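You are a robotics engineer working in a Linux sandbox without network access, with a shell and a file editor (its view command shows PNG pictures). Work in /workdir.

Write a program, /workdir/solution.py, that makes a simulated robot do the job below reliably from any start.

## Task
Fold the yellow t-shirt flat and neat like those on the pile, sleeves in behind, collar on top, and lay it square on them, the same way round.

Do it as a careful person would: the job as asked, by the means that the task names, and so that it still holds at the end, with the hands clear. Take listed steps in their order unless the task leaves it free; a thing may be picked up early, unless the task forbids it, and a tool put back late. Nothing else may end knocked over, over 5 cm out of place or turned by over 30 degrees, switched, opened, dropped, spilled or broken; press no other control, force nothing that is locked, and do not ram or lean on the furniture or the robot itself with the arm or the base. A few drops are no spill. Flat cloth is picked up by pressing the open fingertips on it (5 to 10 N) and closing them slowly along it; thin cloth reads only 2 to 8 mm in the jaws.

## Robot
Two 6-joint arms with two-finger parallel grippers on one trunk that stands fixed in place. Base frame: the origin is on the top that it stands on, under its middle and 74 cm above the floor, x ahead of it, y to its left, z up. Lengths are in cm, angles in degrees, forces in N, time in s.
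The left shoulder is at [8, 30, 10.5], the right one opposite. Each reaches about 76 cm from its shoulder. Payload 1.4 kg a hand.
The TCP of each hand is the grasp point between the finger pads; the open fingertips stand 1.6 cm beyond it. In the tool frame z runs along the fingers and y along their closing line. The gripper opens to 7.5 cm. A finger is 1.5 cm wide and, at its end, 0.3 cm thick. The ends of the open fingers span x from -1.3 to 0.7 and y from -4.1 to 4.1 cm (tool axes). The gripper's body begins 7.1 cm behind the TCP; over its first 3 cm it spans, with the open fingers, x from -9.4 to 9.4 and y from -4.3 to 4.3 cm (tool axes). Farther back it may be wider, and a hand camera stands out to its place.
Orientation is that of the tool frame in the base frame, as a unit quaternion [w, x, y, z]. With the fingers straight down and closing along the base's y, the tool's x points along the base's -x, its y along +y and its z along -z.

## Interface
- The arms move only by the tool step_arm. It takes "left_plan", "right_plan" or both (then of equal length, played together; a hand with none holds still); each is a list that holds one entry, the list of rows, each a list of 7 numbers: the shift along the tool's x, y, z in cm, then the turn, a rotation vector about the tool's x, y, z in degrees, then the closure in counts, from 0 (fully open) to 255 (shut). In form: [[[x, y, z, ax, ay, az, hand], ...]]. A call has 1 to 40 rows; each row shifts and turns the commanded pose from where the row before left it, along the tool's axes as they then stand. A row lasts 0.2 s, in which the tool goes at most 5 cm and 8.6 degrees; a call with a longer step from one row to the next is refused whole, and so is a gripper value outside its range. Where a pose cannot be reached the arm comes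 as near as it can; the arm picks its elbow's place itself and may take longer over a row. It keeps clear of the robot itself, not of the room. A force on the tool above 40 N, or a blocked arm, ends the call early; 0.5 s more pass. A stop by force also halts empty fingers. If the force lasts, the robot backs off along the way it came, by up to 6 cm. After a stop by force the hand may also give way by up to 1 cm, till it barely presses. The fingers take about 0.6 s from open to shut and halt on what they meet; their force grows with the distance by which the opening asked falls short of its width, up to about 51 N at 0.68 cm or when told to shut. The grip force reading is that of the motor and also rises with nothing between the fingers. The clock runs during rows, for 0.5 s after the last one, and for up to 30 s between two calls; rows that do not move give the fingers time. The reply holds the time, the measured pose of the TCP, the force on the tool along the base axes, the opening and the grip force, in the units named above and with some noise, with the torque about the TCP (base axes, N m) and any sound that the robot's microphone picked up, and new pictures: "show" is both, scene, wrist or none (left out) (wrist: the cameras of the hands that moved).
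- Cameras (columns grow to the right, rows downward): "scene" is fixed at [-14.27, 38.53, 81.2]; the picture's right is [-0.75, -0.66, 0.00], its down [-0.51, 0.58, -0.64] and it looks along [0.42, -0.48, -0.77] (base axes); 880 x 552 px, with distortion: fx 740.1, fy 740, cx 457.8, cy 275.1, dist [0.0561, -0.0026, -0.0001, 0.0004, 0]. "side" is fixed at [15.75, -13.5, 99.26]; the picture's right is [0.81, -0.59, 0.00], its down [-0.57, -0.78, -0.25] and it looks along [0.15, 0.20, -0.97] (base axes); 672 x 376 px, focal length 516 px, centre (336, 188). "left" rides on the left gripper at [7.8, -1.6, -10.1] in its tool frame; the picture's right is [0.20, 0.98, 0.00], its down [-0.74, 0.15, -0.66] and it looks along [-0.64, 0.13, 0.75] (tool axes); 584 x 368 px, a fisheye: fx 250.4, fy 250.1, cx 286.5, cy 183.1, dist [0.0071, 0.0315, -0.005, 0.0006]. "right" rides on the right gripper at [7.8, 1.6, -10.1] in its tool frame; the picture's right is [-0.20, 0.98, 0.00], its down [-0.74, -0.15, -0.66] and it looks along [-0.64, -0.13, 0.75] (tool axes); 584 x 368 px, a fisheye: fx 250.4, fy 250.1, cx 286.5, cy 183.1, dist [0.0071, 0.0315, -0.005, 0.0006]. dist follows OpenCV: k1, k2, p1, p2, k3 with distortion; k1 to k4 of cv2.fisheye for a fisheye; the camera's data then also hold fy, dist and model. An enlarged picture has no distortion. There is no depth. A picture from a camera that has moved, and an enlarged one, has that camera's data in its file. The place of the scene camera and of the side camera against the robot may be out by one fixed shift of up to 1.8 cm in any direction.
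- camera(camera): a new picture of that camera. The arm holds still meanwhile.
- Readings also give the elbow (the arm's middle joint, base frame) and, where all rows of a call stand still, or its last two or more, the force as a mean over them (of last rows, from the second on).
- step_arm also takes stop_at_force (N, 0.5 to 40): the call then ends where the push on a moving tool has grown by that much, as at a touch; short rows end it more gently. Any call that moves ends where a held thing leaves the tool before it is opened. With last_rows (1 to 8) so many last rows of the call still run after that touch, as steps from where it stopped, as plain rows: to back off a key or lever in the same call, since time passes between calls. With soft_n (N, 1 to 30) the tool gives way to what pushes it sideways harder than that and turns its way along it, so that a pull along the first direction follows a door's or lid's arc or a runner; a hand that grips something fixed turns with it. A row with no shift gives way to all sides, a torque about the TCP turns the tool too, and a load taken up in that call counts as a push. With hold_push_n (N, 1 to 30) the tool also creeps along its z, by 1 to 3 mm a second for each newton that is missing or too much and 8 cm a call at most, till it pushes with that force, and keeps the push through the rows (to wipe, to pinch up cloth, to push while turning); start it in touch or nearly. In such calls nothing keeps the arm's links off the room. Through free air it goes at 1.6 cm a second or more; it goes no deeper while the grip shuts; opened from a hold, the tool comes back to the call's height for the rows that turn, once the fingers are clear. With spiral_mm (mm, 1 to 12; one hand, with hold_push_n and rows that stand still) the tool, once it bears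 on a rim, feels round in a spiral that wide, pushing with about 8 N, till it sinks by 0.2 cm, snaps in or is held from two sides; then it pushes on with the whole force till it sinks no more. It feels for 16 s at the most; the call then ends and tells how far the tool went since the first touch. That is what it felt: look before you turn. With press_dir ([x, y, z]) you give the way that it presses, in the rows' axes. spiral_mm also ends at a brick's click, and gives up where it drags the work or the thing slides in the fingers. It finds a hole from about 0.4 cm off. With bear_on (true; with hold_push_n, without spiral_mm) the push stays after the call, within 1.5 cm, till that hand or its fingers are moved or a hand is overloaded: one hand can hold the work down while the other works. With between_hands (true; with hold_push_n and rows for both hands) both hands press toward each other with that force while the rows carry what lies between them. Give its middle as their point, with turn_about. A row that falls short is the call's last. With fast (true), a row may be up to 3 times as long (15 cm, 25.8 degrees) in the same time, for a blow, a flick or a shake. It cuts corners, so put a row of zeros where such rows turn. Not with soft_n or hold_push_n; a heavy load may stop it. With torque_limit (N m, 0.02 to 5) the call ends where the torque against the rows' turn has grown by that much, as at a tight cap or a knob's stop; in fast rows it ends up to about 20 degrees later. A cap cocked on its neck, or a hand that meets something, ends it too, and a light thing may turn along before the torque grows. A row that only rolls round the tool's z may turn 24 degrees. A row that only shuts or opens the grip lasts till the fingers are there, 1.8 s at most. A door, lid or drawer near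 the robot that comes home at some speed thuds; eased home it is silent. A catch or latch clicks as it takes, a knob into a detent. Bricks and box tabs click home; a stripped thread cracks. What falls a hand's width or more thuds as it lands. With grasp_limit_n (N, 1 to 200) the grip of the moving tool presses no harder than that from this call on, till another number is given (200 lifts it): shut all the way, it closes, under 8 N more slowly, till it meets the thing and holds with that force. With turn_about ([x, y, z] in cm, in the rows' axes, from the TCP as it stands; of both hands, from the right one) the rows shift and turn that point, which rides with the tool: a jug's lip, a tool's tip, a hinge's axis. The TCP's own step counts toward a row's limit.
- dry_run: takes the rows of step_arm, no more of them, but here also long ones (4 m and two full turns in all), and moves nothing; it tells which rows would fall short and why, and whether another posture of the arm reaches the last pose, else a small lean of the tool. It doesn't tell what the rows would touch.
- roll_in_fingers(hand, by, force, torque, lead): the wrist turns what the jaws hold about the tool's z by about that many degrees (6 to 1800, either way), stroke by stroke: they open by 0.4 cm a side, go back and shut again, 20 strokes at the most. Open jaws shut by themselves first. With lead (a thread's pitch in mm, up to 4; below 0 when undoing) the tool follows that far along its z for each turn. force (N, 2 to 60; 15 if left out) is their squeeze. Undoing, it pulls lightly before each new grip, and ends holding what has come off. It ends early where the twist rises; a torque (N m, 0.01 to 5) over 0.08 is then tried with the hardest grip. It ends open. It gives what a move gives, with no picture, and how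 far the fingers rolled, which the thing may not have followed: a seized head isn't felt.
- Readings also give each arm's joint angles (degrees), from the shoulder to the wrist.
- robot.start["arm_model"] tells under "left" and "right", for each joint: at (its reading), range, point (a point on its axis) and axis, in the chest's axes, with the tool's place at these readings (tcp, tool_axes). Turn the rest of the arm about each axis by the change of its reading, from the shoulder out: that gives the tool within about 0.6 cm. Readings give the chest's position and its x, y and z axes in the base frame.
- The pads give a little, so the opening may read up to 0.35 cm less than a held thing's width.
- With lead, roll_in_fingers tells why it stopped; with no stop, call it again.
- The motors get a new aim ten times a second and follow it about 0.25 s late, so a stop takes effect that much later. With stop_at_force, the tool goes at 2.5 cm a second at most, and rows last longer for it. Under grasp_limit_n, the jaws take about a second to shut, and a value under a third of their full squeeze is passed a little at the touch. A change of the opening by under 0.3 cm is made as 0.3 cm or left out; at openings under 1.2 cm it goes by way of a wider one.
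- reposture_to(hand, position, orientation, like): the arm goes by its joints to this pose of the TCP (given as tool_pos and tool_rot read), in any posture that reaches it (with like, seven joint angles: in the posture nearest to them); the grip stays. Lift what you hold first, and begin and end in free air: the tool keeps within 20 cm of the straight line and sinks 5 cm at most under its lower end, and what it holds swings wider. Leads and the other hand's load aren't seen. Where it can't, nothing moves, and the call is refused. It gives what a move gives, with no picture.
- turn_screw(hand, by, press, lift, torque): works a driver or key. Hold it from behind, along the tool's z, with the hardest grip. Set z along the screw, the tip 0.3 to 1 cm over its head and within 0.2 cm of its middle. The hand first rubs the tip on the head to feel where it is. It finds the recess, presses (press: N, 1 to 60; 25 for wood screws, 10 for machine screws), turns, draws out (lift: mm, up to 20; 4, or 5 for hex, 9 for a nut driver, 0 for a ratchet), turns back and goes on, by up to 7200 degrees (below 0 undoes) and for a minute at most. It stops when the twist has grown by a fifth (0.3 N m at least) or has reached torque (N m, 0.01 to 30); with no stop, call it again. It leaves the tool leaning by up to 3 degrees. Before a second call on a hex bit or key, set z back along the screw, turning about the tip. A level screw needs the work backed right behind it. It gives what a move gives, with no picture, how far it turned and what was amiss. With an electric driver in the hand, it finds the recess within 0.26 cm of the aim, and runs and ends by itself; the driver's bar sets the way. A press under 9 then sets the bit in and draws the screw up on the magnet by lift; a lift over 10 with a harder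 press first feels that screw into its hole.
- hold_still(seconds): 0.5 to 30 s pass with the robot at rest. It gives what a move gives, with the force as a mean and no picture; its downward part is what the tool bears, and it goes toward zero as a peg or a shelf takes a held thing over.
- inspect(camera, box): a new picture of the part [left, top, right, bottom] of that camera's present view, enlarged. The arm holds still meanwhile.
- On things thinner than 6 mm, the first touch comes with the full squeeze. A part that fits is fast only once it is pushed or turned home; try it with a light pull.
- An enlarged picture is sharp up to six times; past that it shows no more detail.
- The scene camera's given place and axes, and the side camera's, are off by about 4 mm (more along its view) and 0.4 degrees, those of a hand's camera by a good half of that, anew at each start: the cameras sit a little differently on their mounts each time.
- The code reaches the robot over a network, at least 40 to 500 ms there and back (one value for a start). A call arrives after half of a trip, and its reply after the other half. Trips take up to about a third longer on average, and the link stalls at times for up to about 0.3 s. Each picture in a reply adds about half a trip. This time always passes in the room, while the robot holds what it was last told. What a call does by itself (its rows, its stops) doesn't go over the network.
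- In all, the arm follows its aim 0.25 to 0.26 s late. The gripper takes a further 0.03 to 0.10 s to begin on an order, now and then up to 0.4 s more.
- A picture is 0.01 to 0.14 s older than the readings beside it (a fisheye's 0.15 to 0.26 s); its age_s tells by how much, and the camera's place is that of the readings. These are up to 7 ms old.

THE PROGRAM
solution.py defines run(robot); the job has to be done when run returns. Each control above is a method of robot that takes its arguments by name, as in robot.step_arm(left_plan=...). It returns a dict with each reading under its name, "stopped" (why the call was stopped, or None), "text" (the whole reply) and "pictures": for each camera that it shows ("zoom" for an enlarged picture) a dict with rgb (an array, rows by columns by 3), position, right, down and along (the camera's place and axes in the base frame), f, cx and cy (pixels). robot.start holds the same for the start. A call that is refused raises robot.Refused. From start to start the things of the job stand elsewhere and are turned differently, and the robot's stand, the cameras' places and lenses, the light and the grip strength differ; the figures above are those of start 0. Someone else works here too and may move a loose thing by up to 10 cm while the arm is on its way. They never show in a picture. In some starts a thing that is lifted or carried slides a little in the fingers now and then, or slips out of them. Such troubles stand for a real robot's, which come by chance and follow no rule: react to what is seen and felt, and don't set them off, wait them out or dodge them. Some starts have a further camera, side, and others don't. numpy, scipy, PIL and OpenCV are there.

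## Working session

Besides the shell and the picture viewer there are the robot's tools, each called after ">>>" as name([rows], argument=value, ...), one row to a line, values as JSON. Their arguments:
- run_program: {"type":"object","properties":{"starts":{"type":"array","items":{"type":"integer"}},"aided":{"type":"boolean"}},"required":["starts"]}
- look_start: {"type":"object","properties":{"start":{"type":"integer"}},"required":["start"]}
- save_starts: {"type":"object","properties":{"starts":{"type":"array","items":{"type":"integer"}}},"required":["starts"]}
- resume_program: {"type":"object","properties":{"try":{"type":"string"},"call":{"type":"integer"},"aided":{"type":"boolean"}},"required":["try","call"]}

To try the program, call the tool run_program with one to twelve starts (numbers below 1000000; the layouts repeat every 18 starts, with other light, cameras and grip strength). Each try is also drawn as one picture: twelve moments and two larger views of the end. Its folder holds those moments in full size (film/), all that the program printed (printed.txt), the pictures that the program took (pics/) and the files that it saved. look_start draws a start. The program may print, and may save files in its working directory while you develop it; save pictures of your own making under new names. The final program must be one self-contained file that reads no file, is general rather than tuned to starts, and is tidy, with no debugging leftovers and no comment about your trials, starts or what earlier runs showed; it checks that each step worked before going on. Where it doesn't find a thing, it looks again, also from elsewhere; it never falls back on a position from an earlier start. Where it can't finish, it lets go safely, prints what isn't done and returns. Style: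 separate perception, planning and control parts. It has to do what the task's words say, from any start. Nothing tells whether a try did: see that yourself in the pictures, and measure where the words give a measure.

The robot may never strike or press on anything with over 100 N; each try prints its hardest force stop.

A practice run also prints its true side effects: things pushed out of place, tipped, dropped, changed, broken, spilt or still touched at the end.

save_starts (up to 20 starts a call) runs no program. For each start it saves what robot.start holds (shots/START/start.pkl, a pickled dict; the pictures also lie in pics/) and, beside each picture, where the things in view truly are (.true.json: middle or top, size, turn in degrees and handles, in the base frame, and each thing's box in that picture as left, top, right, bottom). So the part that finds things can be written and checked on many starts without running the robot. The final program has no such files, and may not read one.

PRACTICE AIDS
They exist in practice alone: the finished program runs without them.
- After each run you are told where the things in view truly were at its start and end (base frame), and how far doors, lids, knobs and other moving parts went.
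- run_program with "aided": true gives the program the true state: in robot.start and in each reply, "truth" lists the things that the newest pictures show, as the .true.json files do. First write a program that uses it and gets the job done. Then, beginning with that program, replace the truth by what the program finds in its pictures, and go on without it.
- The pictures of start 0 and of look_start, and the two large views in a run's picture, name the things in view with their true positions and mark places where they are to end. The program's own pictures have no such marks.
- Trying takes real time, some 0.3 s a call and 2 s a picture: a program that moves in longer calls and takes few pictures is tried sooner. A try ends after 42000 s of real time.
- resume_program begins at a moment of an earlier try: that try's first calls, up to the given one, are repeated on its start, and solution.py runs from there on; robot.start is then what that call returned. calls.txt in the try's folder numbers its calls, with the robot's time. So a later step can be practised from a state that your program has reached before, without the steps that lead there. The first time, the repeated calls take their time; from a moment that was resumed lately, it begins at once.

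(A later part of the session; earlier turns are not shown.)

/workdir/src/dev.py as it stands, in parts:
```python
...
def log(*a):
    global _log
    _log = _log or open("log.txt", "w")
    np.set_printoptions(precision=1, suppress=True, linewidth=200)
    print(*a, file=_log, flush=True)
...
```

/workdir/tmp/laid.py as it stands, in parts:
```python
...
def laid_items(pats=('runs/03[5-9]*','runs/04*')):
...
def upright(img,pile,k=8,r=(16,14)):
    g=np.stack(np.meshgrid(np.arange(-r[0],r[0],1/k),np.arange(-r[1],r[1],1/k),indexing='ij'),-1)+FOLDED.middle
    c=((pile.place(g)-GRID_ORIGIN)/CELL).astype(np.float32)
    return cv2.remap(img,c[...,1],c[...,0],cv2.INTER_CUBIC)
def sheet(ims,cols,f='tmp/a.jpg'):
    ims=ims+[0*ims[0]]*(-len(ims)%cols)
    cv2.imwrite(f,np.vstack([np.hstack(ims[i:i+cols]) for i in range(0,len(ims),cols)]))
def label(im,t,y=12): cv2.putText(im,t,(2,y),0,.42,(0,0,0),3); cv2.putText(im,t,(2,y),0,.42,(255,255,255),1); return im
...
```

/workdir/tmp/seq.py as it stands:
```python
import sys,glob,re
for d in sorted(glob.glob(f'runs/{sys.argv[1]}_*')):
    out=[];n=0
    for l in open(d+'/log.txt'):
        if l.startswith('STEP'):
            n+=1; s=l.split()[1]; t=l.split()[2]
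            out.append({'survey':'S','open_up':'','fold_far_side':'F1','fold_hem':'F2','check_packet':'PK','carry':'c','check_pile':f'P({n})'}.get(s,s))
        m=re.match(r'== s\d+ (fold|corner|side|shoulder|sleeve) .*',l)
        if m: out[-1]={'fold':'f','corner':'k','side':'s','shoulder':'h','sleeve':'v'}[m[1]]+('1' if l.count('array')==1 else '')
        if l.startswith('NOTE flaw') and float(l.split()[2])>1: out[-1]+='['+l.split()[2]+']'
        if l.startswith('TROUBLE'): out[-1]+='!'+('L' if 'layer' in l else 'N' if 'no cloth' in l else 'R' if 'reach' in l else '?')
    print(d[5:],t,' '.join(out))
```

>>> run_program(starts=[430,431,432,433,434,435,436,437,438,439,440,441], aided=false)

```text
start 430: the program ran to its end; ended at 583 s after 278 calls; force stops 0; side effects: none; picture: runs/059_start430/film.png
truly, at the start (base frame, cm): yellow t-shirt middle [25.1, 10.5, 3.6], its own corners (two of the hem, then the upper outer ends) [[25.4, 11.5, 2.4], [24.7, 12.0, 0.1], [24.5, 5.7, 0.1], [20.2, 19.5, 0.1]], the middle of its top edge [18.0, 9.9, 0.5], 18% lying open; folded teal t-shirt middle [28.2, 37.3, 3.1], turned 85.0 degrees; folded red t-shirt middle [28.4, 38.6, 1.0], turned 82.0 degrees
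truly, at the end (base frame, cm): yellow t-shirt middle [29.1, 37.5, 5.3], its own corners (two of the hem, then the upper outer ends) [[18.3, 32.3, 5.4], [19.5, 43.5, 4.6], [25.4, 31.6, 5.7], [26.4, 41.1, 4.9]], the middle of its top edge [18.1, 38.3, 4.8], 27% lying open; folded teal t-shirt middle [28.2, 37.3, 3.1], turned 85.0 degrees; folded red t-shirt middle [28.4, 38.6, 1.0], turned 82.0 degrees

start 431: the program ran to its end; ended at 1418 s after 635 calls; force stops 0; side effects: none; picture: runs/059_start431/film.png
truly, at the start (base frame, cm): yellow t-shirt middle [16.6, 7.1, 3.6], its own corners (two of the hem, then the upper outer ends) [[17.3, 7.8, 2.4], [16.8, 8.6, 0.1], [14.1, 3.0, 0.1], [15.8, 17.3, 0.1]], the middle of its top edge [9.9, 9.4, 0.5], 18% lying open; folded teal t-shirt middle [24.7, 54.4, 3.1], turned 112.0 degrees; folded red t-shirt middle [24.5, 55.1, 1.0], turned 109.0 degrees
truly, at the end (base frame, cm): yellow t-shirt middle [26.9, 54.4, 5.5], its own corners (two of the hem, then the upper outer ends) [[20.6, 46.3, 4.9], [18.5, 54.7, 4.8], [26.7, 47.3, 5.3], [21.5, 57.1, 5.7]], the middle of its top edge [15.9, 48.8, 4.3], 30% lying open; folded teal t-shirt middle [24.7, 54.4, 3.1], turned 112.0 degrees; folded red t-shirt middle [24.5, 55.1, 1.0], turned 109.0 degrees

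start 432: the program ran to its end; ended at 216 s after 117 calls; force stops 0; side effects: none; picture: runs/059_start432/film.png
truly, at the start (base frame, cm): yellow t-shirt middle [24.2, 17.5, 3.6], its own corners (two of the hem, then the upper outer ends) [[24.3, 18.5, 2.4], [23.5, 18.8, 0.1], [24.7, 12.7, 0.1], [17.4, 25.2, 0.1]], the middle of its top edge [17.5, 15.3, 0.5], 18% lying open; folded teal t-shirt middle [24.0, 51.3, 3.1], turned 87.0 degrees; folded red t-shirt middle [24.2, 52.4, 1.0], turned 85.0 degrees
truly, at the end (base frame, cm): yellow t-shirt middle [24.8, 51.5, 5.5], its own corners (two of the hem, then the upper outer ends) [[15.2, 46.7, 5.3], [16.3, 55.2, 5.6], [21.7, 46.6, 5.6], [21.0, 55.0, 6.3]], the middle of its top edge [13.8, 52.4, 4.4], 28% lying open; folded teal t-shirt middle [24.0, 51.3, 3.1], turned 87.0 degrees; folded red t-shirt middle [24.2, 52.4, 1.0], turned 85.0 degrees

start 433: the program ran to its end; ended at 241 s after 131 calls; force stops 0; side effects: none; picture: runs/059_start433/film.png
truly, at the start (base frame, cm): yellow t-shirt middle [21.8, 1.8, 3.6], its own corners (two of the hem, then the upper outer ends) [[22.5, 2.5, 2.4], [22.0, 3.2, 0.1], [19.4, -2.4, 0.1], [20.8, 11.9, 0.1]], the middle of its top edge [15.1, 3.9, 0.5], 18% lying open; folded teal t-shirt middle [29.3, 37.1, 3.1], turned 97.0 degrees; folded red t-shirt middle [29.1, 37.5, 1.0], turned 94.0 degrees
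truly, at the end (base frame, cm): yellow t-shirt middle [30.3, 37.7, 5.5], its own corners (two of the hem, then the upper outer ends) [[20.5, 32.3, 4.7], [20.8, 38.2, 5.8], [28.4, 32.3, 5.1], [27.5, 40.3, 6.3]], the middle of its top edge [19.4, 35.6, 5.1], 28% lying open; folded teal t-shirt middle [29.3, 37.1, 3.1], turned 97.0 degrees; folded red t-shirt middle [29.1, 37.5, 1.0], turned 94.0 degrees

start 434: the program ran to its end; ended at 465 s after 228 calls; force stops 0; side effects: none; picture: runs/059_start434/film.png
truly, at the start (base frame, cm): yellow t-shirt middle [18.4, 9.7, 3.6], its own corners (two of the hem, then the upper outer ends) [[18.7, 10.7, 2.4], [17.9, 11.1, 0.1], [18.0, 4.9, 0.1], [13.1, 18.4, 0.1]], the middle of its top edge [11.4, 8.7, 0.5], 18% lying open; folded teal t-shirt middle [22.6, 55.8, 3.1], turned 79.0 degrees; folded red t-shirt middle [22.9, 57.0, 1.0], turned 76.0 degrees
truly, at the end (base frame, cm): yellow t-shirt middle [23.9, 56.9, 5.4], its own corners (two of the hem, then the upper outer ends) [[14.8, 56.3, 4.4], [17.1, 62.7, 4.5], [19.1, 51.4, 5.7], [21.5, 61.7, 5.8]], the middle of its top edge [12.1, 59.9, 4.3], 29% lying open; folded teal t-shirt middle [22.6, 55.8, 3.1], turned 79.0 degrees; folded red t-shirt middle [22.9, 57.0, 1.0], turned 76.0 degrees

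start 435: the program ran to its end; ended at 461 s after 234 calls; force stops 0; side effects: none; picture: runs/059_start435/film.png
truly, at the start (base frame, cm): yellow t-shirt middle [21.1, 12.8, 3.6], its own corners (two of the hem, then the upper outer ends) [[21.9, 13.4, 2.4], [21.5, 14.2, 0.1], [18.1, 9.0, 0.1], [21.6, 23.0, 0.1]], the middle of its top edge [14.7, 15.9, 0.5], 18% lying open; folded teal t-shirt middle [25.7, 53.1, 3.1], turned 115.0 degrees; folded red t-shirt middle [25.5, 54.1, 1.0], turned 113.0 degrees
truly, at the end (base frame, cm): yellow t-shirt middle [26.8, 53.1, 5.4], its own corners (two of the hem, then the upper outer ends) [[21.6, 44.9, 4.7], [17.6, 50.3, 4.3], [27.1, 46.1, 6.2], [20.8, 56.3, 5.2]], the middle of its top edge [17.4, 45.7, 4.3], 28% lying open; folded teal t-shirt middle [25.4, 53.5, 3.1], turned 117.0 degrees; folded red t-shirt middle [25.5, 54.1, 1.0], turned 113.0 degrees

start 436: the program ran to its end; ended at 300 s after 153 calls; force stops 0; side effects: none; picture: runs/059_start436/film.png
truly, at the start (base frame, cm): yellow t-shirt middle [22.9, 13.6, 3.6], its own corners (two of the hem, then the upper outer ends) [[23.3, 14.5, 2.4], [22.6, 15.0, 0.1], [22.1, 8.8, 0.1], [18.4, 22.8, 0.1]], the middle of its top edge [15.8, 13.2, 0.5], 18% lying open; folded teal t-shirt middle [29.6, 41.6, 3.1], turned 61.0 degrees; folded red t-shirt middle [30.3, 41.8, 1.0], turned 59.0 degrees
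truly, at the end (base frame, cm): yellow t-shirt middle [31.1, 41.6, 5.5], its own corners (two of the hem, then the upper outer ends) [[21.0, 43.3, 5.4], [24.5, 46.9, 5.7], [25.6, 38.1, 5.8], [29.5, 47.0, 5.9]], the middle of its top edge [21.4, 46.0, 5.1], 27% lying open; folded teal t-shirt middle [29.6, 41.6, 3.1], turned 61.0 degrees; folded red t-shirt middle [30.3, 41.8, 1.0], turned 59.0 degrees

start 437: the program ran to its end; ended at 376 s after 163 calls; force stops 0; side effects: none; picture: runs/059_start437/film.png
truly, at the start (base frame, cm): yellow t-shirt middle [18.6, 6.3, 3.6], its own corners (two of the hem, then the upper outer ends) [[19.3, 7.0, 2.4], [18.8, 7.7, 0.1], [16.2, 2.1, 0.1], [17.6, 16.4, 0.1]], the middle of its top edge [11.9, 8.4, 0.5], 18% lying open; folded teal t-shirt middle [18.0, 56.5, 3.1], turned 82.0 degrees; folded red t-shirt middle [18.3, 57.9, 1.0], turned 79.0 degrees
truly, at the end (base frame, cm): yellow t-shirt middle [20.2, 57.0, 5.4], its own corners (two of the hem, then the upper outer ends) [[10.7, 51.3, 4.7], [13.0, 64.8, 4.7], [18.1, 52.3, 5.9], [16.9, 60.9, 5.6]], the middle of its top edge [7.7, 56.9, 4.3], 30% lying open; folded teal t-shirt middle [18.0, 56.5, 3.1], turned 82.0 degrees; folded red t-shirt middle [18.3, 57.9, 1.0], turned 79.0 degrees

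start 438: the program ran to its end; ended at 253 s after 121 calls; force stops 0; side effects: none; picture: runs/059_start438/film.png
truly, at the start (base frame, cm): yellow t-shirt middle [27.6, 12.0, 3.6], its own corners (two of the hem, then the upper outer ends) [[28.2, 12.8, 2.4], [27.6, 13.4, 0.1], [25.6, 7.6, 0.1], [25.6, 22.0, 0.1]], the middle of its top edge [20.6, 13.4, 0.5], 18% lying open; folded teal t-shirt middle [22.9, 51.5, 3.1], turned 111.0 degrees; folded red t-shirt middle [22.7, 52.2, 1.0], turned 109.0 degrees
truly, at the end (base frame, cm): yellow t-shirt middle [24.1, 51.4, 5.3], its own corners (two of the hem, then the upper outer ends) [[15.4, 43.3, 4.5], [14.1, 50.0, 5.1], [23.0, 45.9, 5.2], [21.1, 53.4, 5.5]], the middle of its top edge [14.4, 47.4, 4.6], 27% lying open; folded teal t-shirt middle [22.6, 52.2, 3.1], turned 112.0 degrees; folded red t-shirt middle [22.7, 52.2, 1.0], turned 109.0 degrees; sun cap middle [-8.0, 69.0, 4.7], turned 160.0 degrees

start 439: the program ran to its end; ended at 304 s after 146 calls; force stops 0; side effects: none; picture: runs/059_start439/film.png
truly, at the start (base frame, cm): yellow t-shirt middle [19.2, 14.5, 3.6], its own corners (two of the hem, then the upper outer ends) [[19.7, 15.4, 2.4], [19.1, 16.0, 0.1], [17.9, 9.9, 0.1], [15.8, 24.2, 0.1]], the middle of its top edge [12.2, 15.0, 0.5], 18% lying open; folded teal t-shirt middle [14.0, 50.5, 3.1], turned 65.0 degrees; folded red t-shirt middle [14.6, 50.7, 1.0], turned 63.0 degrees
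truly, at the end (base frame, cm): yellow t-shirt middle [14.8, 50.1, 5.4], its own corners (two of the hem, then the upper outer ends) [[4.3, 48.5, 4.3], [8.7, 58.7, 4.9], [10.8, 48.0, 4.6], [12.3, 54.6, 5.3]], the middle of its top edge [3.9, 53.4, 4.3], 30% lying open; folded teal t-shirt middle [14.0, 50.6, 3.1], turned 65.0 degrees; folded red t-shirt middle [14.6, 50.7, 1.0], turned 63.0 degrees; sun cap middle [-13.0, 64.0, 4.7], turned 160.0 degrees

start 440: the program ran to its end; ended at 1178 s after 602 calls; force stops 0; side effects: none; picture: runs/059_start440/film.png
truly, at the start (base frame, cm): yellow t-shirt middle [21.7, 1.7, 3.6], its own corners (two of the hem, then the upper outer ends) [[22.6, 2.3, 2.4], [22.3, 3.1, 0.1], [18.5, -1.9, 0.1], [22.9, 11.9, 0.1]], the middle of its top edge [15.6, 5.2, 0.5], 18% lying open; folded teal t-shirt middle [29.6, 50.5, 3.1], turned 111.0 degrees; folded red t-shirt middle [29.4, 51.2, 1.0], turned 108.0 degrees
truly, at the end (base frame, cm): yellow t-shirt middle [31.3, 52.4, 5.5], its own corners (two of the hem, then the upper outer ends) [[25.3, 45.2, 4.6], [20.7, 55.4, 4.3], [30.3, 45.1, 6.4], [27.2, 53.3, 4.8]], the middle of its top edge [20.4, 47.6, 4.3], 29% lying open; folded teal t-shirt middle [29.5, 50.8, 3.1], turned 113.0 degrees; sun cap middle [-8.0, 59.0, 4.7], turned 160.0 degrees

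start 441: the program ran to its end; ended at 888 s after 392 calls; force stops 0; side effects: none; picture: runs/059_start441/film.png
truly, at the start (base frame, cm): yellow t-shirt middle [20.6, -13.6, 3.6], its own corners (two of the hem, then the upper outer ends) [[19.7, -14.2, 2.4], [20.0, -15.0, 0.1], [23.8, -10.1, 0.1], [19.3, -23.8, 0.1]], the middle of its top edge [26.7, -17.2, 0.5], 18% lying open; sun cap middle [43.0, -64.0, 4.7], turned -20.0 degrees; folded teal t-shirt middle [7.5, -55.1, 3.1], turned -85.0 degrees; folded red t-shirt middle [7.7, -55.7, 1.0], turned -88.0 degrees
truly, at the end (base frame, cm): yellow t-shirt middle [6.1, -57.7, 5.3], its own corners (two of the hem, then the upper outer ends) [[15.7, -49.3, 4.3], [14.7, -61.2, 5.0], [9.2, -52.4, 5.1], [8.4, -61.4, 5.5]], the middle of its top edge [17.8, -55.4, 4.3], 30% lying open; folded teal t-shirt middle [8.0, -57.6, 3.1], turned -85.0 degrees; folded red t-shirt middle [7.7, -55.8, 1.0], turned -88.0 degrees
```

```bash
cd /workdir; cat tmp/res.py; for d in runs/059_*; do echo $d $(cat $d/printed.txt); done; python tmp/seq.py 059; grep -c "leant on" runs/059*/log.txt
```

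```text
exec(open('tmp/laid.py').read())
import ast
ims=[]
for d in sorted(glob.glob(f'runs/{sys.argv[1]}_*')):
    L=open(d+'/log.txt').read().split('\n'); print('##',d,open(d+'/printed.txt').read().strip() if os.path.exists(d+'/printed.txt') else '')
    first=None; on=False
    for i,l in enumerate(L):
        m=re.match(r'\s+truth pile (\[.*\]) (\S+)',l)
        if m:
            pile=Slab(np.zeros(2),0).moved(np.array(eval(m[1])[:2]),float(m[2])-90)
            if first: print('   PILE',first.local(pile.middle())-FOLDED.middle,wrapped(pile.angle-first.angle))
            first=first or pile
        if re.search(r'slab.* packet',l) or l.startswith(('NOTE turnover','NOTE slide','NOTE edges')) or on and l.startswith('TROUBLE'): print('  ',l.strip()[:130].replace('np.float64',''))
        m=re.match(r'== h \d+ (stands|down|shut) tip \[(.*)\] (\S+)',l)
        if m:
            on=True; t=[x for x in L[:i] if x.startswith('      truth [')][-1]; P=np.array(eval(t[12:t.index(' neck')])+[eval(t[t.index('neck')+5:t.index(' open')])])
            tip=np.array(m[2].split(),float); print('  ',m[1],np.r_[first.local(tip),tip[2]],m[3],*np.c_[first.local(P),P[:,2]])
        if 'ON PILE' in l and ' laid ' in L[i-1]:
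            T=ast.literal_eval(l[l.index('{'):]); own=np.array(ast.literal_eval(l[11:l.index('{')]))
            print('   TRUE edges',pile.edge_errors(np.array(T['corners'])),'centre',pile.local(np.array(T['centre']))-FOLDED.middle,'neck',own[4],'hem',own[0],own[1],'top',T['top_z'])
for n,p,pile,tr in laid_items((f'runs/{sys.argv[1]}_*',)):
    o=find_shirt(p,pile.outside(GRID)<16,folded=True); s=fit_slab(o,pile.angle)
    c=find_creases(p,o,s); way=-(1 if pile.local([32,0])[1]>0 else -1)
    held=c&(way*pile.local(GRID)[...,1]>-1)
    im=p.rgb[...,::-1].copy(); im[c&~grown(c,-0.25)]=(255,0,255)
    im=upright(im,pile); label(im,n); label(im,f'h{area_of(held):.1f} o{area_of(c&~held):.1f} fl{laid_flaw(p,o,c,s,pile):.2f} z{re.search("top_z.: ([0-9.]+)",tr)[1] if "top_z" in tr else ""}',232); label(im,f'{s.length:.1f}x{s.width:.1f} t{s.taper:.1f} s{s.skew:.1f} o{s.overhang:.1f} f{s.fill*100:.0f}',250); label(im,f'c{s.collar:.1f} a{wrapped(s.angle-pile.angle):.0f} {pile.edge_errors(o.rim)}'.replace('  ',' '),26)
    ims.append(im)
if ims: sheet(ims,8)
runs/059_start430
runs/059_start431
runs/059_start432
runs/059_start433
runs/059_start434
runs/059_start435
runs/059_start436
runs/059_start437
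runs/059_start438
runs/059_start439
runs/059_start440
runs/059_start441
059_start430 580.1 S k1 k1 k k k k!N k k!? k1 k s f f F1 F2 F2 F2 F2!R F2[12.02] k1 k1 k s f f F1 F2 F2 PK c c c c P(35) P(36) P(37)
059_start431 1416.2 S k1 k1 k s s f!L h f!N f!L f F1 F1[2.03] s v1 k k s h s f!L s f f!L v1 k1 k k s s h s s v1 k s s f s f f F1 F1 F2 F2 PK c c c c P(51) P(52) P(53) P(54) k1 k k s f!L s f!L h s f!L s f!L f F1 k1 k1 k k s f f!L f!L s f f F1 F1 F2 F2 PK c c c P(88) P(89)
059_start432 213.9 S k1 k1 k s f F1 F1 F2 F2 PK c c c P(15) P(16)
059_start433 239.3 S k1 k1 k!N k s s f F1 F1 F2 F2 PK c c c P(17) P(18)
059_start434 462.5 S k1 k1 k1 k1 k k k h s f f F1 F1[1.13] f v1 k1 k s f f F1 F1 F2 F2 PK c c c c P(31) P(32)
059_start435 459.1 S k1 k1 k1 k1 k k s h f F1 F1 F2 F2 PK[1.03] k1 k1 k s f f F1 F1 F2 F2 PK c c c c P(31) P(32)
059_start436 297.4 S k1 k1 k1 k k k k s h f F1 F2 F2 PK c c c P(19) P(20) P(21)
059_start437 372.9 S k1 k1!N k1 k k1 k s s f f F1 F1 F2 F2 PK c c c c P(21) P(22) P(23)
059_start438 250.3 S k1 k k s f F1 F1 F2 F2 PK c c c P(15) P(16)
059_start439 301.2 S k1 k1 k k s f f F1 F1 F2 F2 PK c c c c P(18) P(19) P(20)
059_start440 1175.8 S k1 k1!N k1 k k f F1 F1[1.11] f f F1 F1[1.18] f f F1[3.43] s v1 k s s f F1 F1 F2 F2 F2 PK c c c c!? c PK P(35) P(36) k1 k1 k1 k k s s h f F1 F1 F2 F2 PK c c c c!? c PK P(57) P(58) k s f f F1[1.72] k!R s h k v1 k s s f F1 F2 F2 F2 PK c c c c!? c PK P(84) P(85)
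059_start441 884.9 S k1 k1 k s k s k s s k1 k k k h s f f F1 F1 F2 F2 PK c c c P(27) P(28) P(29) P(30) P(31) P(32) k1 k k k k k k k f f F1 F1 F2 F2 PK c c c P(51) P(52) P(53)
runs/059_start430/log.txt:0
runs/059_start431/log.txt:0
runs/059_start432/log.txt:0
runs/059_start433/log.txt:0
runs/059_start434/log.txt:0
runs/059_start435/log.txt:0
runs/059_start436/log.txt:0
runs/059_start437/log.txt:0
runs/059_start438/log.txt:0
runs/059_start439/log.txt:0
runs/059_start440/log.txt:5
runs/059_start441/log.txt:1
```

```bash
cd /workdir && grep -B1 -A2 "leant on" runs/059_start44[01]/log.txt | cut -c1-330; for d in runs/059_*; do echo $d; grep "laid \[\|NOTE edges" $d/log.txt | grep -v "^==" | cut -c1-130 | paste - - ; done; ls runs/059_start430/film; cat tmp/laid.py
```

```text
runs/059_start440/log.txt-NOTE slide 0.0
runs/059_start440/log.txt:t=425.2 rows 11 sim 3.0 real 68 stopped in row 10 (left hand): the arm was blocked; the commanded pose is now the measured one the left forearm leant on something, up to 42 N stops so far: 1 stopped in row 10 (left hand): the arm was blocked; the commanded pose is now the measured one
runs/059_start440/log.txt-    left aim [20.9 63.6 13.  18.6 24.8 19.4  3. ] err [ 2.  -4.2 -6.3] w 2.97 F [-1.5, -4.9, -0.5]
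runs/059_start440/log.txt-TROUBLE stopped in row 10 (left hand): the arm was blocked; the commanded pose is now the measured one
runs/059_start440/log.txt:t=428.9 rows 10 sim 3.7 real 48  the left forearm leant on something, up to 15 N stops so far: 1
runs/059_start440/log.txt-    left aim [ 31.2  42.3  14.  -10.    0.    0.    4.5] err [-0.2 -0.4 -0. ] w 4.54 F [-2.2, -1.3, -2.1]
runs/059_start440/log.txt-    right aim [ 31.2 -42.3  14.   10.    0.    0.    4.5] err [ 0.2 -0.   0.7] w 4.55 F [-1.0, 0.7, 0.9]
--
runs/059_start440/log.txt-NOTE slide 0.0
runs/059_start440/log.txt:t=739.4 rows 11 sim 2.7 real 35 stopped in row 10 (left hand): the arm was blocked; the commanded pose is now the measured one the left forearm leant on something, up to 30 N stops so far: 2 stopped in row 10 (left hand): the arm was blocked; the commanded pose is now the measured one
runs/059_start440/log.txt-    left aim [21.3 64.8 13.  25.2 34.9 -6.7  3. ] err [ 3.8 -6.3 -7. ] w 3.0 F [-0.5, -2.8, -0.5]
runs/059_start440/log.txt-TROUBLE stopped in row 10 (left hand): the arm was blocked; the commanded pose is now the measured one
--
runs/059_start440/log.txt-== h 0 stands tip [32.2 51.7  9.9] 0.76
runs/059_start440/log.txt:t=1149.9 rows 5 sim 1.8 real 59 stopped in row 5 (left hand): the arm was blocked; the commanded pose is now the measured one the left forearm leant on something, up to 54 N stops so far: 3 stopped in row 5 (left hand): the arm was blocked; the commanded pose is now the measured one
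runs/059_start440/log.txt-    left aim [ 29.7  59.    6.1  34.7  47.3 -30.2   0. ] err [ 0.1 -0.5  0.8] w 0.76 F [0.6, 1.8, 0.2]
runs/059_start440/log.txt-TROUBLE stopped in row 5 (left hand): the arm was blocked; the commanded pose is now the measured one
runs/059_start440/log.txt:t=1153.1 rows 10 sim 3.2 real 51  the left forearm leant on something, up to 5 N stops so far: 3
runs/059_start440/log.txt-    left aim [ 31.2  42.3  14.  -10.    0.    0.    4.5] err [ 0.5  0.1 -0.6] w 4.61 F [-0.4, -0.1, 0.7]
runs/059_start440/log.txt-    right aim [ 31.2 -42.3  14.   10.    0.    0.    4.5] err [ 0.4 -0.3  0.1] w 4.47 F [-0.6, 0.7, -0.2]
--
runs/059_start441/log.txt-    right aim [ -1.2 -71.6  12.5 -82.7   0.    0.    4.5] err [ 2.7  7.7 -5. ] w 4.5 F [1.1, 3.7, -1.5]
runs/059_start441/log.txt:t=884.9 rows 6 sim 2.1 real 26  the right forearm leant on something, up to 9 N
runs/059_start441/log.txt-    right aim [ -1.2 -71.6  12.5 -82.7   0.    0.    4.5] err [ 0.9  0.2 -0.6] w 4.5 F [0.5, -0.7, 0.1]
runs/059_start441/log.txt-STEP check_pile 884.9
runs/059_start430
   slab [17.2 40.8] 351.3 laid [-0.6  0.6] -1 P52 22.8x20.0 tp-2.1 sk0.7 ov0.4 f0.94 c-0.2	NOTE edges [-0.8 -0.2 -0.2  1.6] creases 10.5 flaw 1.5
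   slab [17.3 40.9] 351.9 laid [-0.4  0.8] -0 P56 22.9x20.0 tp-1.9 sk1.3 ov0.5 f0.94 c-0.2	NOTE edges [-0.7 -0.1  0.1  1.8] creases 4.75 flaw 0.7
   slab [17.2 40.9] 351.8 laid [-0.5  0.8] -0 P56 22.9x20.0 tp-2.0 sk1.3 ov0.6 f0.94 c-0.4	NOTE edges [-0.7 -0.1  0.1  1.7] creases 2.8125 flaw 0.68
runs/059_start431
   slab [11.9 53.2] 24.6 laid [-0.4  1.5] 4 P45 22.6x20.0 tp-0.1 sk1.3 ov0.8 f0.95 c-1.0	NOTE edges [-0.2  0.4 -0.4  2.6] creases 22.8125 flaw 3.26
   slab [11.7 53.6] 23.4 laid [-0.5  1.7] 3 P52 22.6x20.2 tp-0.7 sk1.4 ov0.5 f0.94 c-0.2	NOTE edges [-0.3  0.5 -0.5  3.3] creases 6.6875 flaw 1.31
   slab [11.8 53.9] 23.7 laid [-0.2  2. ] 3 P53 22.6x20.4 tp-0.4 sk1.5 ov0.6 f0.94 c-0.4	NOTE edges [-0.   0.8 -0.2  3.6] creases 6.1875 flaw 1.46
   slab [11.7 54. ] 23.3 laid [-0.2  2. ] 3 P54 22.7x20.5 tp-0.4 sk1.6 ov0.6 f0.94 c-0.4	NOTE edges [-0.2  0.8 -0.1  3.5] creases 3.0 flaw 1.4
   slab [12.1 51.3] 21.8 laid [-0.  -0.9] 1 P54 24.4x20.4 tp-0.6 sk1.8 ov0.7 f0.92 c-1.8	NOTE edges [-0.9 -1.9  1.1  0.5] creases 5.1875 flaw 0.78
   slab [12.  50.9] 22.5 laid [-0.4 -1.1] 1 P53 24.2x20.1 tp-0.7 sk2.0 ov0.7 f0.92 c-1.6	NOTE edges [-1.3 -2.1  0.7  0.2] creases 2.0 flaw 0.83
runs/059_start432
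   slab [12.1 53.5] 355.9 laid [-0.8 -0.3] -1 P51 22.7x20.1 tp-0.4 sk1.8 ov0.7 f0.95 c0.0	NOTE edges [-0.8 -1.1 -0.1  0.6] creases 6.25 flaw 0.89
   slab [12.  53.5] 355.2 laid [-0.9 -0.5] -2 P52 22.7x19.9 tp-0.4 sk1.9 ov0.7 f0.95 c0.0	NOTE edges [-0.8 -1.3  0.   0.3] creases 3.0625 flaw 0.75
runs/059_start433
   slab [17.6 35.5] 371.7 laid [-0.6  0.1] 2 P48 22.0x20.1 tp2.8 sk0.6 ov0.5 f0.96 c0.4	NOTE edges [-0.5 -0.7 -0.9  1.5] creases 3.8125 flaw 0.62
   slab [17.7 35.6] 371.7 laid [-0.4  0.2] 2 P50 22.2x20.1 tp2.9 sk0.7 ov0.6 f0.96 c0.2	NOTE edges [-0.3 -0.6 -0.7  1.7] creases 0.0 flaw 0.68
runs/059_start434
   slab [10.7 60.6] 346.8 laid [-0.7  0.7] -2 P49 23.3x20.1 tp1.0 sk0.3 ov0.4 f0.94 c-0.2	NOTE edges [-1.1 -0.4 -0.   1.8] creases 4.4375 flaw 0.7
   slab [10.5 60.6] 346.6 laid [-0.7  0.6] -2 P53 23.5x19.9 tp1.1 sk0.7 ov0.4 f0.94 c0.0	NOTE edges [-1.3 -0.5  0.1  1.4] creases 0.9375 flaw 0.58
runs/059_start435
   slab [16.1 46.8] 35.6 laid [-0.6 -1. ] 5 P53 23.3x19.2 tp-0.8 sk-0.7 ov0.2 f0.96 c-1.4	NOTE edges [-1.1 -1.8  0.5 -0.1] creases 2.75 flaw 1.0
   slab [16.  46.9] 35.5 laid [-0.5 -0.9] 5 P54 23.5x19.2 tp-0.6 sk-0.5 ov0.2 f0.96 c-1.0	NOTE edges [-1.2 -1.7  0.6  0.1] creases 1.4375 flaw 0.83
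runs/059_start436
   slab [20.2 48.2] 332.6 laid [0.1 0.4] 2 P51 21.7x19.8 tp-2.0 sk-0.1 ov0.3 f0.96 c-0.2	NOTE edges [ 0.5 -0.4 -0.3  1. ] creases 5.6875 flaw 0.81
   slab [20.5 48.4] 331.9 laid [0.4 0.6] 1 P55 22.1x19.6 tp-1.7 sk0.7 ov0.3 f0.97 c0.0	NOTE edges [ 0.7 -0.1  0.1  1.2] creases 5.25 flaw 0.75
   slab [20.4 48.4] 331.7 laid [0.3 0.5] 1 P54 22.0x19.6 tp-1.9 sk0.6 ov0.3 f0.97 c-0.2	NOTE edges [ 0.7 -0.2 -0.   1.1] creases 1.3125 flaw 0.45
runs/059_start437
   slab [ 4.6 59.2] 357.3 laid [-0.1 -0. ] 1 P51 23.9x21.4 tp-1.0 sk0.7 ov0.3 f0.92 c-2.0	NOTE edges [-0.8 -1.5  0.6  1.4] creases 2.1875 flaw 0.99
   slab [ 4.8 59.1] 357.5 laid [ 0.2 -0. ] 1 P53 24.1x21.2 tp-0.8 sk1.3 ov0.4 f0.92 c-1.8	NOTE edges [-0.7 -1.5  1.   1.3] creases 5.0625 flaw 0.91
   slab [ 4.7 59.3] 357.2 laid [0.2 0.1] 1 P54 24.3x21.1 tp-1.0 sk1.2 ov0.4 f0.92 c-2.0	NOTE edges [-0.8 -1.3  1.2  1.4] creases 0.75 flaw 0.9
runs/059_start438
   slab [12.7 46.8] 20.6 laid [-0.1 -1.8] -2 P52 22.6x19.9 tp-0.7 sk0.3 ov0.3 f0.96 c-0.2	NOTE edges [-0.2 -2.5  0.1 -0.9] creases 3.875 flaw 1.0
   slab [12.7 46.8] 21.3 laid [-0.  -1.6] -1 P54 22.6x19.8 tp-0.8 sk1.1 ov0.4 f0.96 c-0.2	NOTE edges [-0.1 -2.2  0.4 -0.8] creases 1.8125 flaw 0.88
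runs/059_start439
   slab [ 2.3 55.5] 340.3 laid [-0.7 -0.4] 1 P38 23.8x20.5 tp-2.4 sk-0.9 ov0.6 f0.93 c-1.2	NOTE edges [-1.5 -1.9  0.3  0.9] creases 13.1875 flaw 1.88
   slab [ 2.1 55.4] 340.8 laid [-0.9 -0.4] 2 P45 23.7x20.5 tp-2.1 sk-0.5 ov0.5 f0.94 c-1.0	NOTE edges [-1.5 -1.9  0.   0.8] creases 7.0 flaw 1.0
   slab [ 2.2 55.3] 340.8 laid [-0.8 -0.4] 2 P51 23.8x20.5 tp-2.1 sk-0.5 ov0.5 f0.94 c-0.8	NOTE edges [-1.5 -1.9  0.2  0.8] creases 1.1875 flaw 0.75
runs/059_start440
   slab [20.4 48.1] 25.5 laid [-0.2 -0.5] 4 P50 22.5x20.5 tp-1.9 sk0.5 ov0.5 f0.96 c-0.4	NOTE edges [-0.3 -2.4 -0.   0.5] creases 5.125 flaw 0.96
   slab [20.1 47.6] 25.0 laid [-0.7 -1. ] 4 P49 22.3x20.1 tp-1.9 sk0.6 ov0.5 f0.95 c0.0	NOTE edges [-0.7 -2.5 -0.8 -0.1] creases 0.0 flaw 1.01
   slab [20.7 48.2] 26.3 laid [ 0.4 -0.4] 5 P49 23.0x20.7 tp-0.8 sk0.2 ov0.4 f0.95 c0.6	NOTE edges [-0.1 -1.8  0.8  1. ] creases 8.4375 flaw 1.21
   slab [20.1 46.9] 25.7 laid [-1.  -1.5] 4 P45 22.4x20.4 tp-1.3 sk0.2 ov0.4 f0.95 c0.6	NOTE edges [-1.  -2.9 -0.8 -0.4] creases 1.6875 flaw 1.14
   slab [19.6 50.3] 24.7 laid [0.6 1.2] 0 P50 23.6x20.1 tp-2.5 sk0.4 ov0.7 f0.95 c0.2	NOTE edges [0.1 0.3 1.  2.6] creases 5.875 flaw 1.02
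   slab [19.1 49.2] 24.5 laid [-0.6  0.4] 0 P48 23.1x19.8 tp-2.9 sk0.4 ov0.7 f0.94 c0.0	NOTE edges [-0.8 -0.4 -0.3  1.5] creases 1.75 flaw 0.61
runs/059_start441
   slab [ 18.5 -56.1] 180.7 laid [-1.6 -0.1] -5 P40 21.1x19.5 tp1.5 sk2.4 ov0.6 f0.93 c4.6	NOTE edges [-1.5 -1.3 -1.4  0.6] creases 19.5625 flaw 2.79
   slab [ 18.6 -56.2] 181.1 laid [-1.3  0. ] -5 P48 21.7x19.4 tp0.9 sk3.4 ov1.0 f0.93 c-3.0	NOTE edges [-1.4 -1.1 -0.2  0.5] creases 9.4375 flaw 1.35
   slab [ 18.6 -56.3] 181.1 laid [-1.3  0.1] -5 P47 21.7x19.3 tp1.0 sk3.3 ov1.0 f0.93 c-2.6	NOTE edges [-1.4 -1.1 -0.2  0.6] creases 8.125 flaw 1.31
   slab [ 18.6 -56.5] 180.8 laid [-1.3  0.2] -5 P49 21.8x19.3 tp0.7 sk3.1 ov0.9 f0.94 c-2.8	NOTE edges [-1.3 -1.1 -0.2  0.8] creases 4.8125 flaw 1.26
   slab [ 18.5 -56.6] 182.9 laid [-1.1  0.7] -3 P50 21.9x19.1 tp1.6 sk2.4 ov0.8 f0.94 c-2.2	NOTE edges [-1.  -0.3 -0.5  1. ] creases 6.75 flaw 0.96
   slab [ 17.7 -55.9] 191.4 laid [-0.4  1.5] 6 P30 21.9x18.9 tp0.3 sk3.0 ov1.0 f0.93 c1.6	NOTE edges [ 0.1  0.9 -0.6  2.3] creases 21.0625 flaw 3.01
   slab [ 18.5 -56.7] 184.9 laid [-0.3 -0.8] -2 P29 23.2x21.0 tp-0.4 sk-1.4 ov0.5 f0.91 c-2.2	NOTE edges [-0.7 -2.1  0.3  0.7] creases 34.0 flaw 4.86
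   slab [ 18.6 -56.4] 186.9 laid [ 0.1 -0.6] -0 P57 24.2x20.8 tp0.6 sk2.4 ov1.1 f0.94 c-1.0	NOTE edges [-0.8 -1.8  1.9  0.6] creases 3.8125 flaw 0.94
   slab [ 18.6 -56.5] 186.4 laid [ 0.  -0.6] -1 P57 24.2x20.8 tp0.5 sk1.9 ov0.9 f0.94 c-1.8	NOTE edges [-0.8 -1.8  1.7  0.6] creases 1.625 flaw 0.76
00_0s.png
01_28s.png
02_62s.png
03_108s.png
04_159s.png
05_223s.png
06_278s.png
07_357s.png
08_416s.png
09_453s.png
10_478s.png
11_583s.png
exec(open('devlib.py').read())
import re
class PV: pass
def laid_items(pats=('runs/03[5-9]*','runs/04*')):
    for d in sorted(sum((glob.glob(p) for p in pats),[])):
        if not os.path.exists(d+'/log.txt'): continue
        L=open(d+'/log.txt').read().split('\n')
        for i,l in enumerate(L):
            m=re.match(r'== (s\d+) laid \[\s*(\S+)\s+(\S+?)\s*\] (\S+)',l)
            if not m: continue
            v=list(map(float,re.findall(r'-?\d+\.?\d*',L[i-1]))); s=Slab(np.array(v[:2]),v[2],v[7],v[8])
            ang=s.angle-float(m[4]); pile=Slab(np.zeros(2),0).moved(s.middle()-turned([float(m[2]),float(m[3])],ang),ang)
            z=np.load(f'{d}/{m[1]}.npz'); p=PV(); p.rgb,p.seen,p.z=z['rgb'],z['seen'],5.8
            yield d[5:].replace('_start','/')+m[1],p,pile,L[i+1]
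def upright(img,pile,k=8,r=(16,14)):
    g=np.stack(np.meshgrid(np.arange(-r[0],r[0],1/k),np.arange(-r[1],r[1],1/k),indexing='ij'),-1)+FOLDED.middle
    c=((pile.place(g)-GRID_ORIGIN)/CELL).astype(np.float32)
    return cv2.remap(img,c[...,1],c[...,0],cv2.INTER_CUBIC)
def sheet(ims,cols,f='tmp/a.jpg'):
    ims=ims+[0*ims[0]]*(-len(ims)%cols)
    cv2.imwrite(f,np.vstack([np.hstack(ims[i:i+cols]) for i in range(0,len(ims),cols)]))
def label(im,t,y=12): cv2.putText(im,t,(2,y),0,.42,(0,0,0),3); cv2.putText(im,t,(2,y),0,.42,(255,255,255),1); return im
if __name__=='__main__' and sys.argv[0].endswith('laid.py'):
    ims=[label(upright(p.rgb[...,::-1].copy(),pile),n) for n,p,pile,_ in laid_items()]
    print(len(ims)); sheet(ims,8)
```

```bash
cd /workdir && python - <<'E'
import cv2,glob
im=cv2.imread('runs/059_start430/film.png'); print(im.shape)
E
cat > tmp/fin.py <<'E'
exec(open('tmp/laid.py').read())
last={}
for n,p,pile,tr in laid_items((f'runs/{sys.argv[1]}_*',)):
    last[n.split('s')[0]]=label(upright(p.rgb[...,::-1].copy(),pile,k=10),n)
sheet(list(last.values()),6)
E
python tmp/fin.py 059
```

```text
(1000, 1280, 3)
```

View /workdir/tmp/a.jpg

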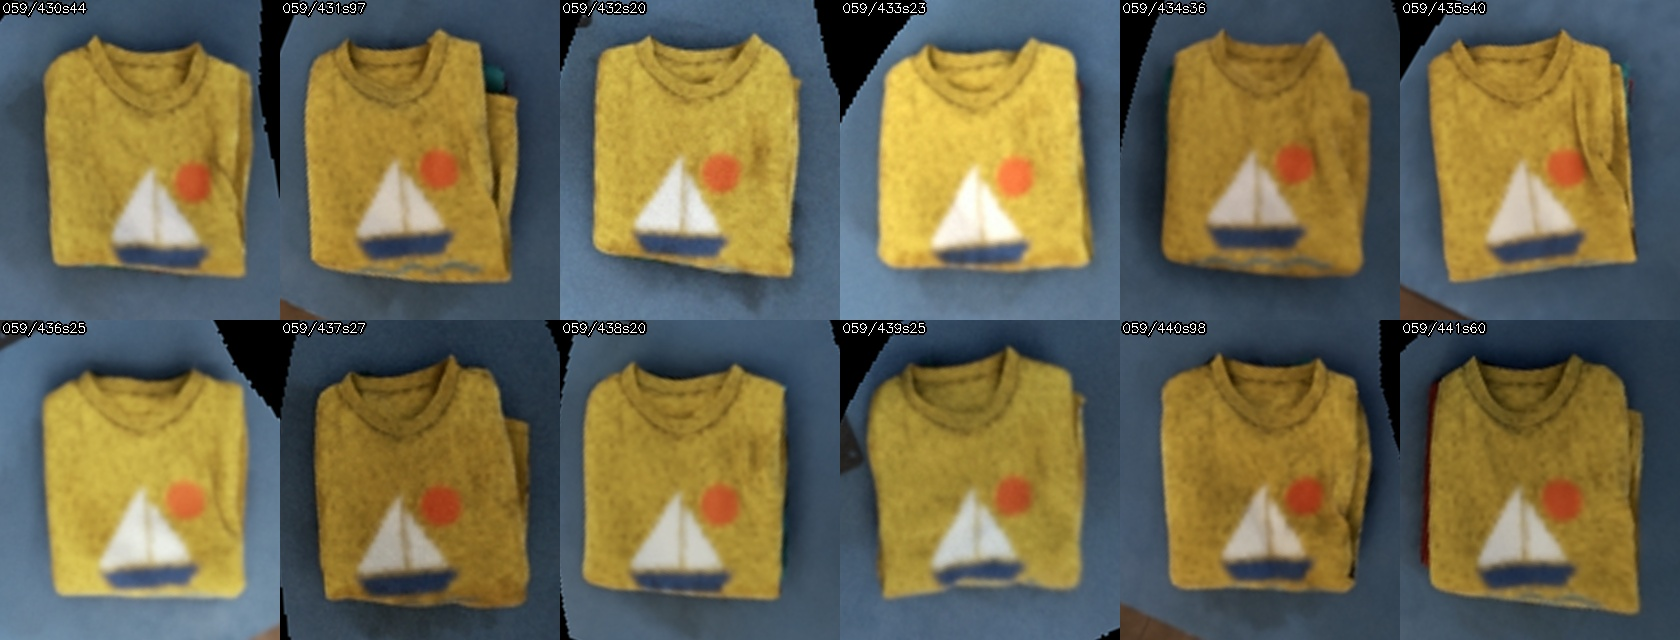

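View /workdir/runs/059_start440/film.png

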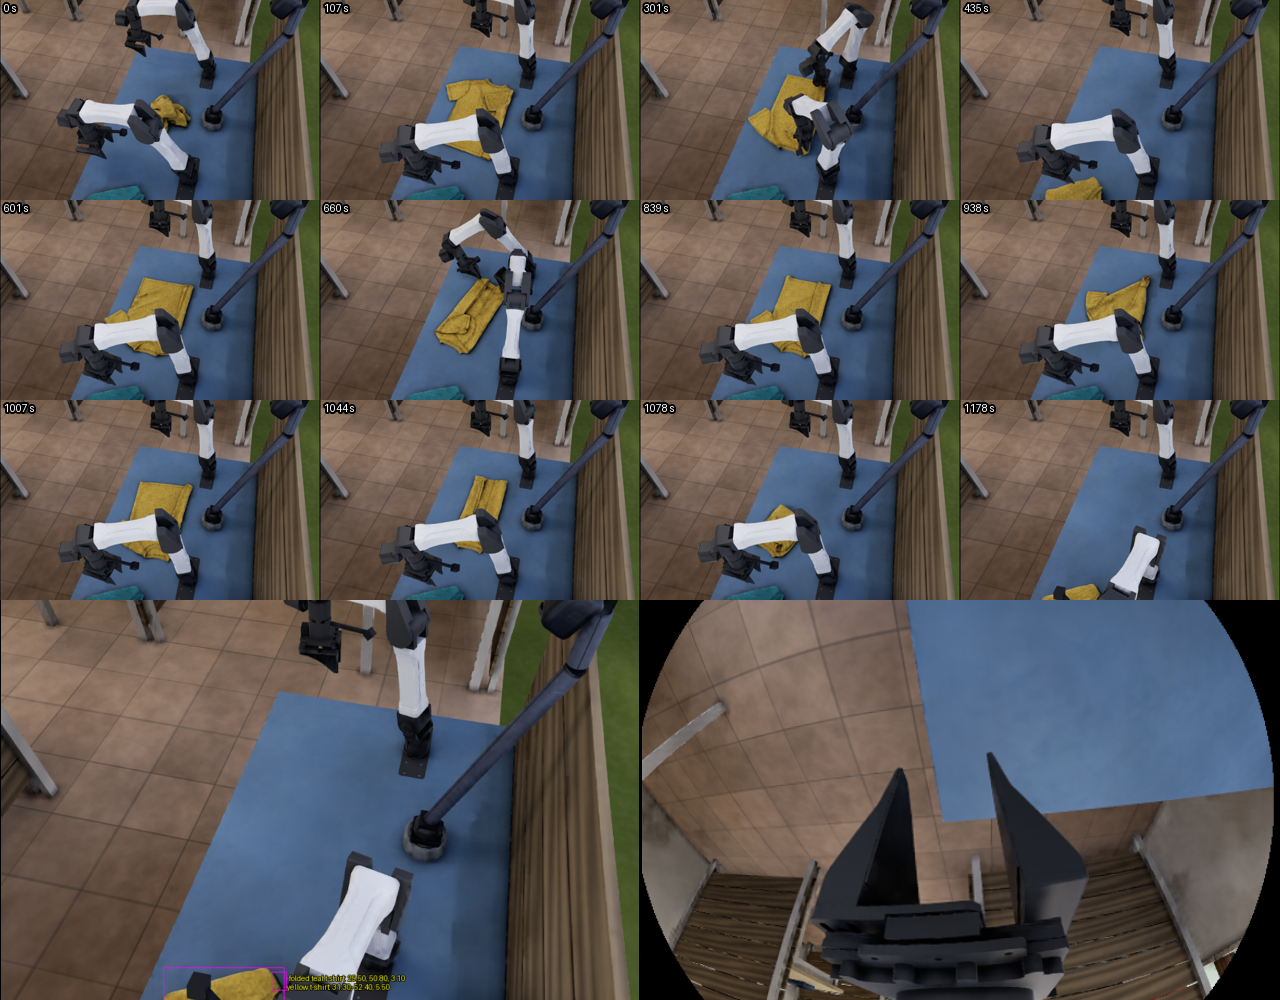

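```bash
cd /workdir && cat > tmp/tr59.py <<'E'
import numpy as np,re
T={430:((29.1,37.5),(18.1,38.3),(28.2,37.3),85),431:((26.9,54.4),(15.9,48.8),(24.7,54.4),112),432:((24.8,51.5),(13.8,52.4),(24,51.3),87),
433:((30.3,37.7),(19.4,35.6),(29.3,37.1),97),434:((23.9,56.9),(12.1,59.9),(22.6,55.8),79),435:((26.8,53.1),(17.4,45.7),(25.4,53.5),117),
436:((31.1,41.6),(21.4,46),(29.6,41.6),61),437:((20.2,57),(7.7,56.9),(18,56.5),82),438:((24.1,51.4),(14.4,47.4),(22.6,52.2),112),
439:((14.8,50.1),(3.9,53.4),(14,50.6),65),440:((31.3,52.4),(20.4,47.6),(29.5,50.8),113),441:((6.1,-57.7),(17.8,-55.4),(8,-57.6),-85)}
for n,(m,k,p,a) in T.items():
    a=np.radians(a-90); R=np.array([[np.cos(a),np.sin(a)],[-np.sin(a),np.cos(a)]])
    l=[x for x in open(f'runs/059_start{n}/log.txt') if x.startswith('   slab') and 'laid' in x][-1]
    print(n,'true centre',(R@np.subtract(m,p)).round(1),'neck',(R@np.subtract(k,p)+[11.45,0]).round(1),l[l.index('laid'):].strip())
E
python tmp/tr59.py; grep -h "NOTE correction" runs/059_start440/log.txt; grep -B3 "laid \[" runs/059_start440/log.txt | grep " aim"
```

```text
430 true centre [0.9 0.3] neck [1.3 0.1] laid [-0.5  0.8] -0 P56 22.9x20.0 tp-2.0 sk1.3 ov0.6 f0.94 c-0.4
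431 true centre [ 2.  -0.8] neck [ 1.2 -1.9] laid [-0.4 -1.1] 1 P53 24.2x20.1 tp-0.7 sk2.0 ov0.7 f0.92 c-1.6
432 true centre [0.8 0.2] neck [1.2 0.6] laid [-0.9 -0.5] -2 P52 22.7x19.9 tp-0.4 sk1.9 ov0.7 f0.95 c0.0
433 true centre [1.1 0.5] neck [ 1.4 -0.3] laid [-0.4  0.2] 2 P50 22.2x20.1 tp2.9 sk0.7 ov0.6 f0.96 c0.2
434 true centre [1.1 1.3] neck [0.4 2. ] laid [-0.7  0.6] -2 P53 23.5x19.9 tp1.1 sk0.7 ov0.4 f0.94 c0.0
435 true centre [ 1.1 -1. ] neck [ 0.8 -3.3] laid [-0.5 -0.9] 5 P54 23.5x19.2 tp-0.6 sk-0.5 ov0.2 f0.96 c-1.0
436 true centre [1.3 0.7] neck [ 2.1 -0.1] laid [0.3 0.5] 1 P54 22.0x19.6 tp-1.9 sk0.6 ov0.3 f0.97 c-0.2
437 true centre [2.1 0.8] neck [ 1.2 -1. ] laid [0.2 0.1] 1 P54 24.3x21.1 tp-1.0 sk1.2 ov0.4 f0.92 c-2.0
438 true centre [ 1.1 -1.3] neck [ 2.  -1.4] laid [-0.  -1.6] -1 P54 22.6x19.8 tp-0.8 sk1.1 ov0.4 f0.96 c-0.2
439 true centre [ 0.9 -0.1] neck [ 1.1 -1.7] laid [-0.8 -0.4] 2 P51 23.8x20.5 tp-2.1 sk-0.5 ov0.5 f0.94 c-0.8
440 true centre [2.3 0.8] neck [1.8 0.6] laid [-0.6  0.4] 0 P48 23.1x19.8 tp-2.9 sk0.4 ov0.7 f0.94 c0.0
441 true centre [ 1.9 -0.1] neck [ 1.5 -1.3] laid [ 0.  -0.6] -1 P57 24.2x20.8 tp0.5 sk1.9 ov0.9 f0.94 c-1.8
NOTE correction [-3.7 -3.8  0.9 -2.4  1.  -0.5]
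NOTE correction [-6.6 -1.7  0.2 -1.   3.2 -0.1]
NOTE correction [-4.6 -3.5  1.6 -1.9  1.6 -0.4]
NOTE correction [-3.6 -3.4  1.7 -2.2  0.8 -0.3]
    left aim [ 25.4  57.4  33.5 133.7  45.   15.    0. ] err [-0.2  0.1 -0.8] w 0.0 F [-0.3, 0.9, -0.4]
    left aim [ 25.4  57.4  33.5 133.7  45.   15.    0. ] err [-0.  -0.   0.5] w 0.0 F [0.3, 1.3, 1.6]
    left aim [ 24.9  63.7  32.4 148.7  45.   15.    0. ] err [-0.2 -0.4 -0.3] w 0.0 F [-0.5, -4.7, -3.0]
    left aim [ 24.9  63.7  32.4 148.7  45.   15.    0. ] err [-0.4  0.   1.1] w 0.0 F [-0.8, -0.2, 1.2]
    left aim [ 24.8  63.7  32.4 148.8  45.   15.    0. ] err [-0.  -0.2 -0.3] w 0.0 F [-0.9, -3.1, -3.8]
    left aim [ 24.8  63.7  32.4 148.8  45.   15.    0. ] err [0.  0.1 0.7] w 0.0 F [-0.1, 0.2, 1.4]
```

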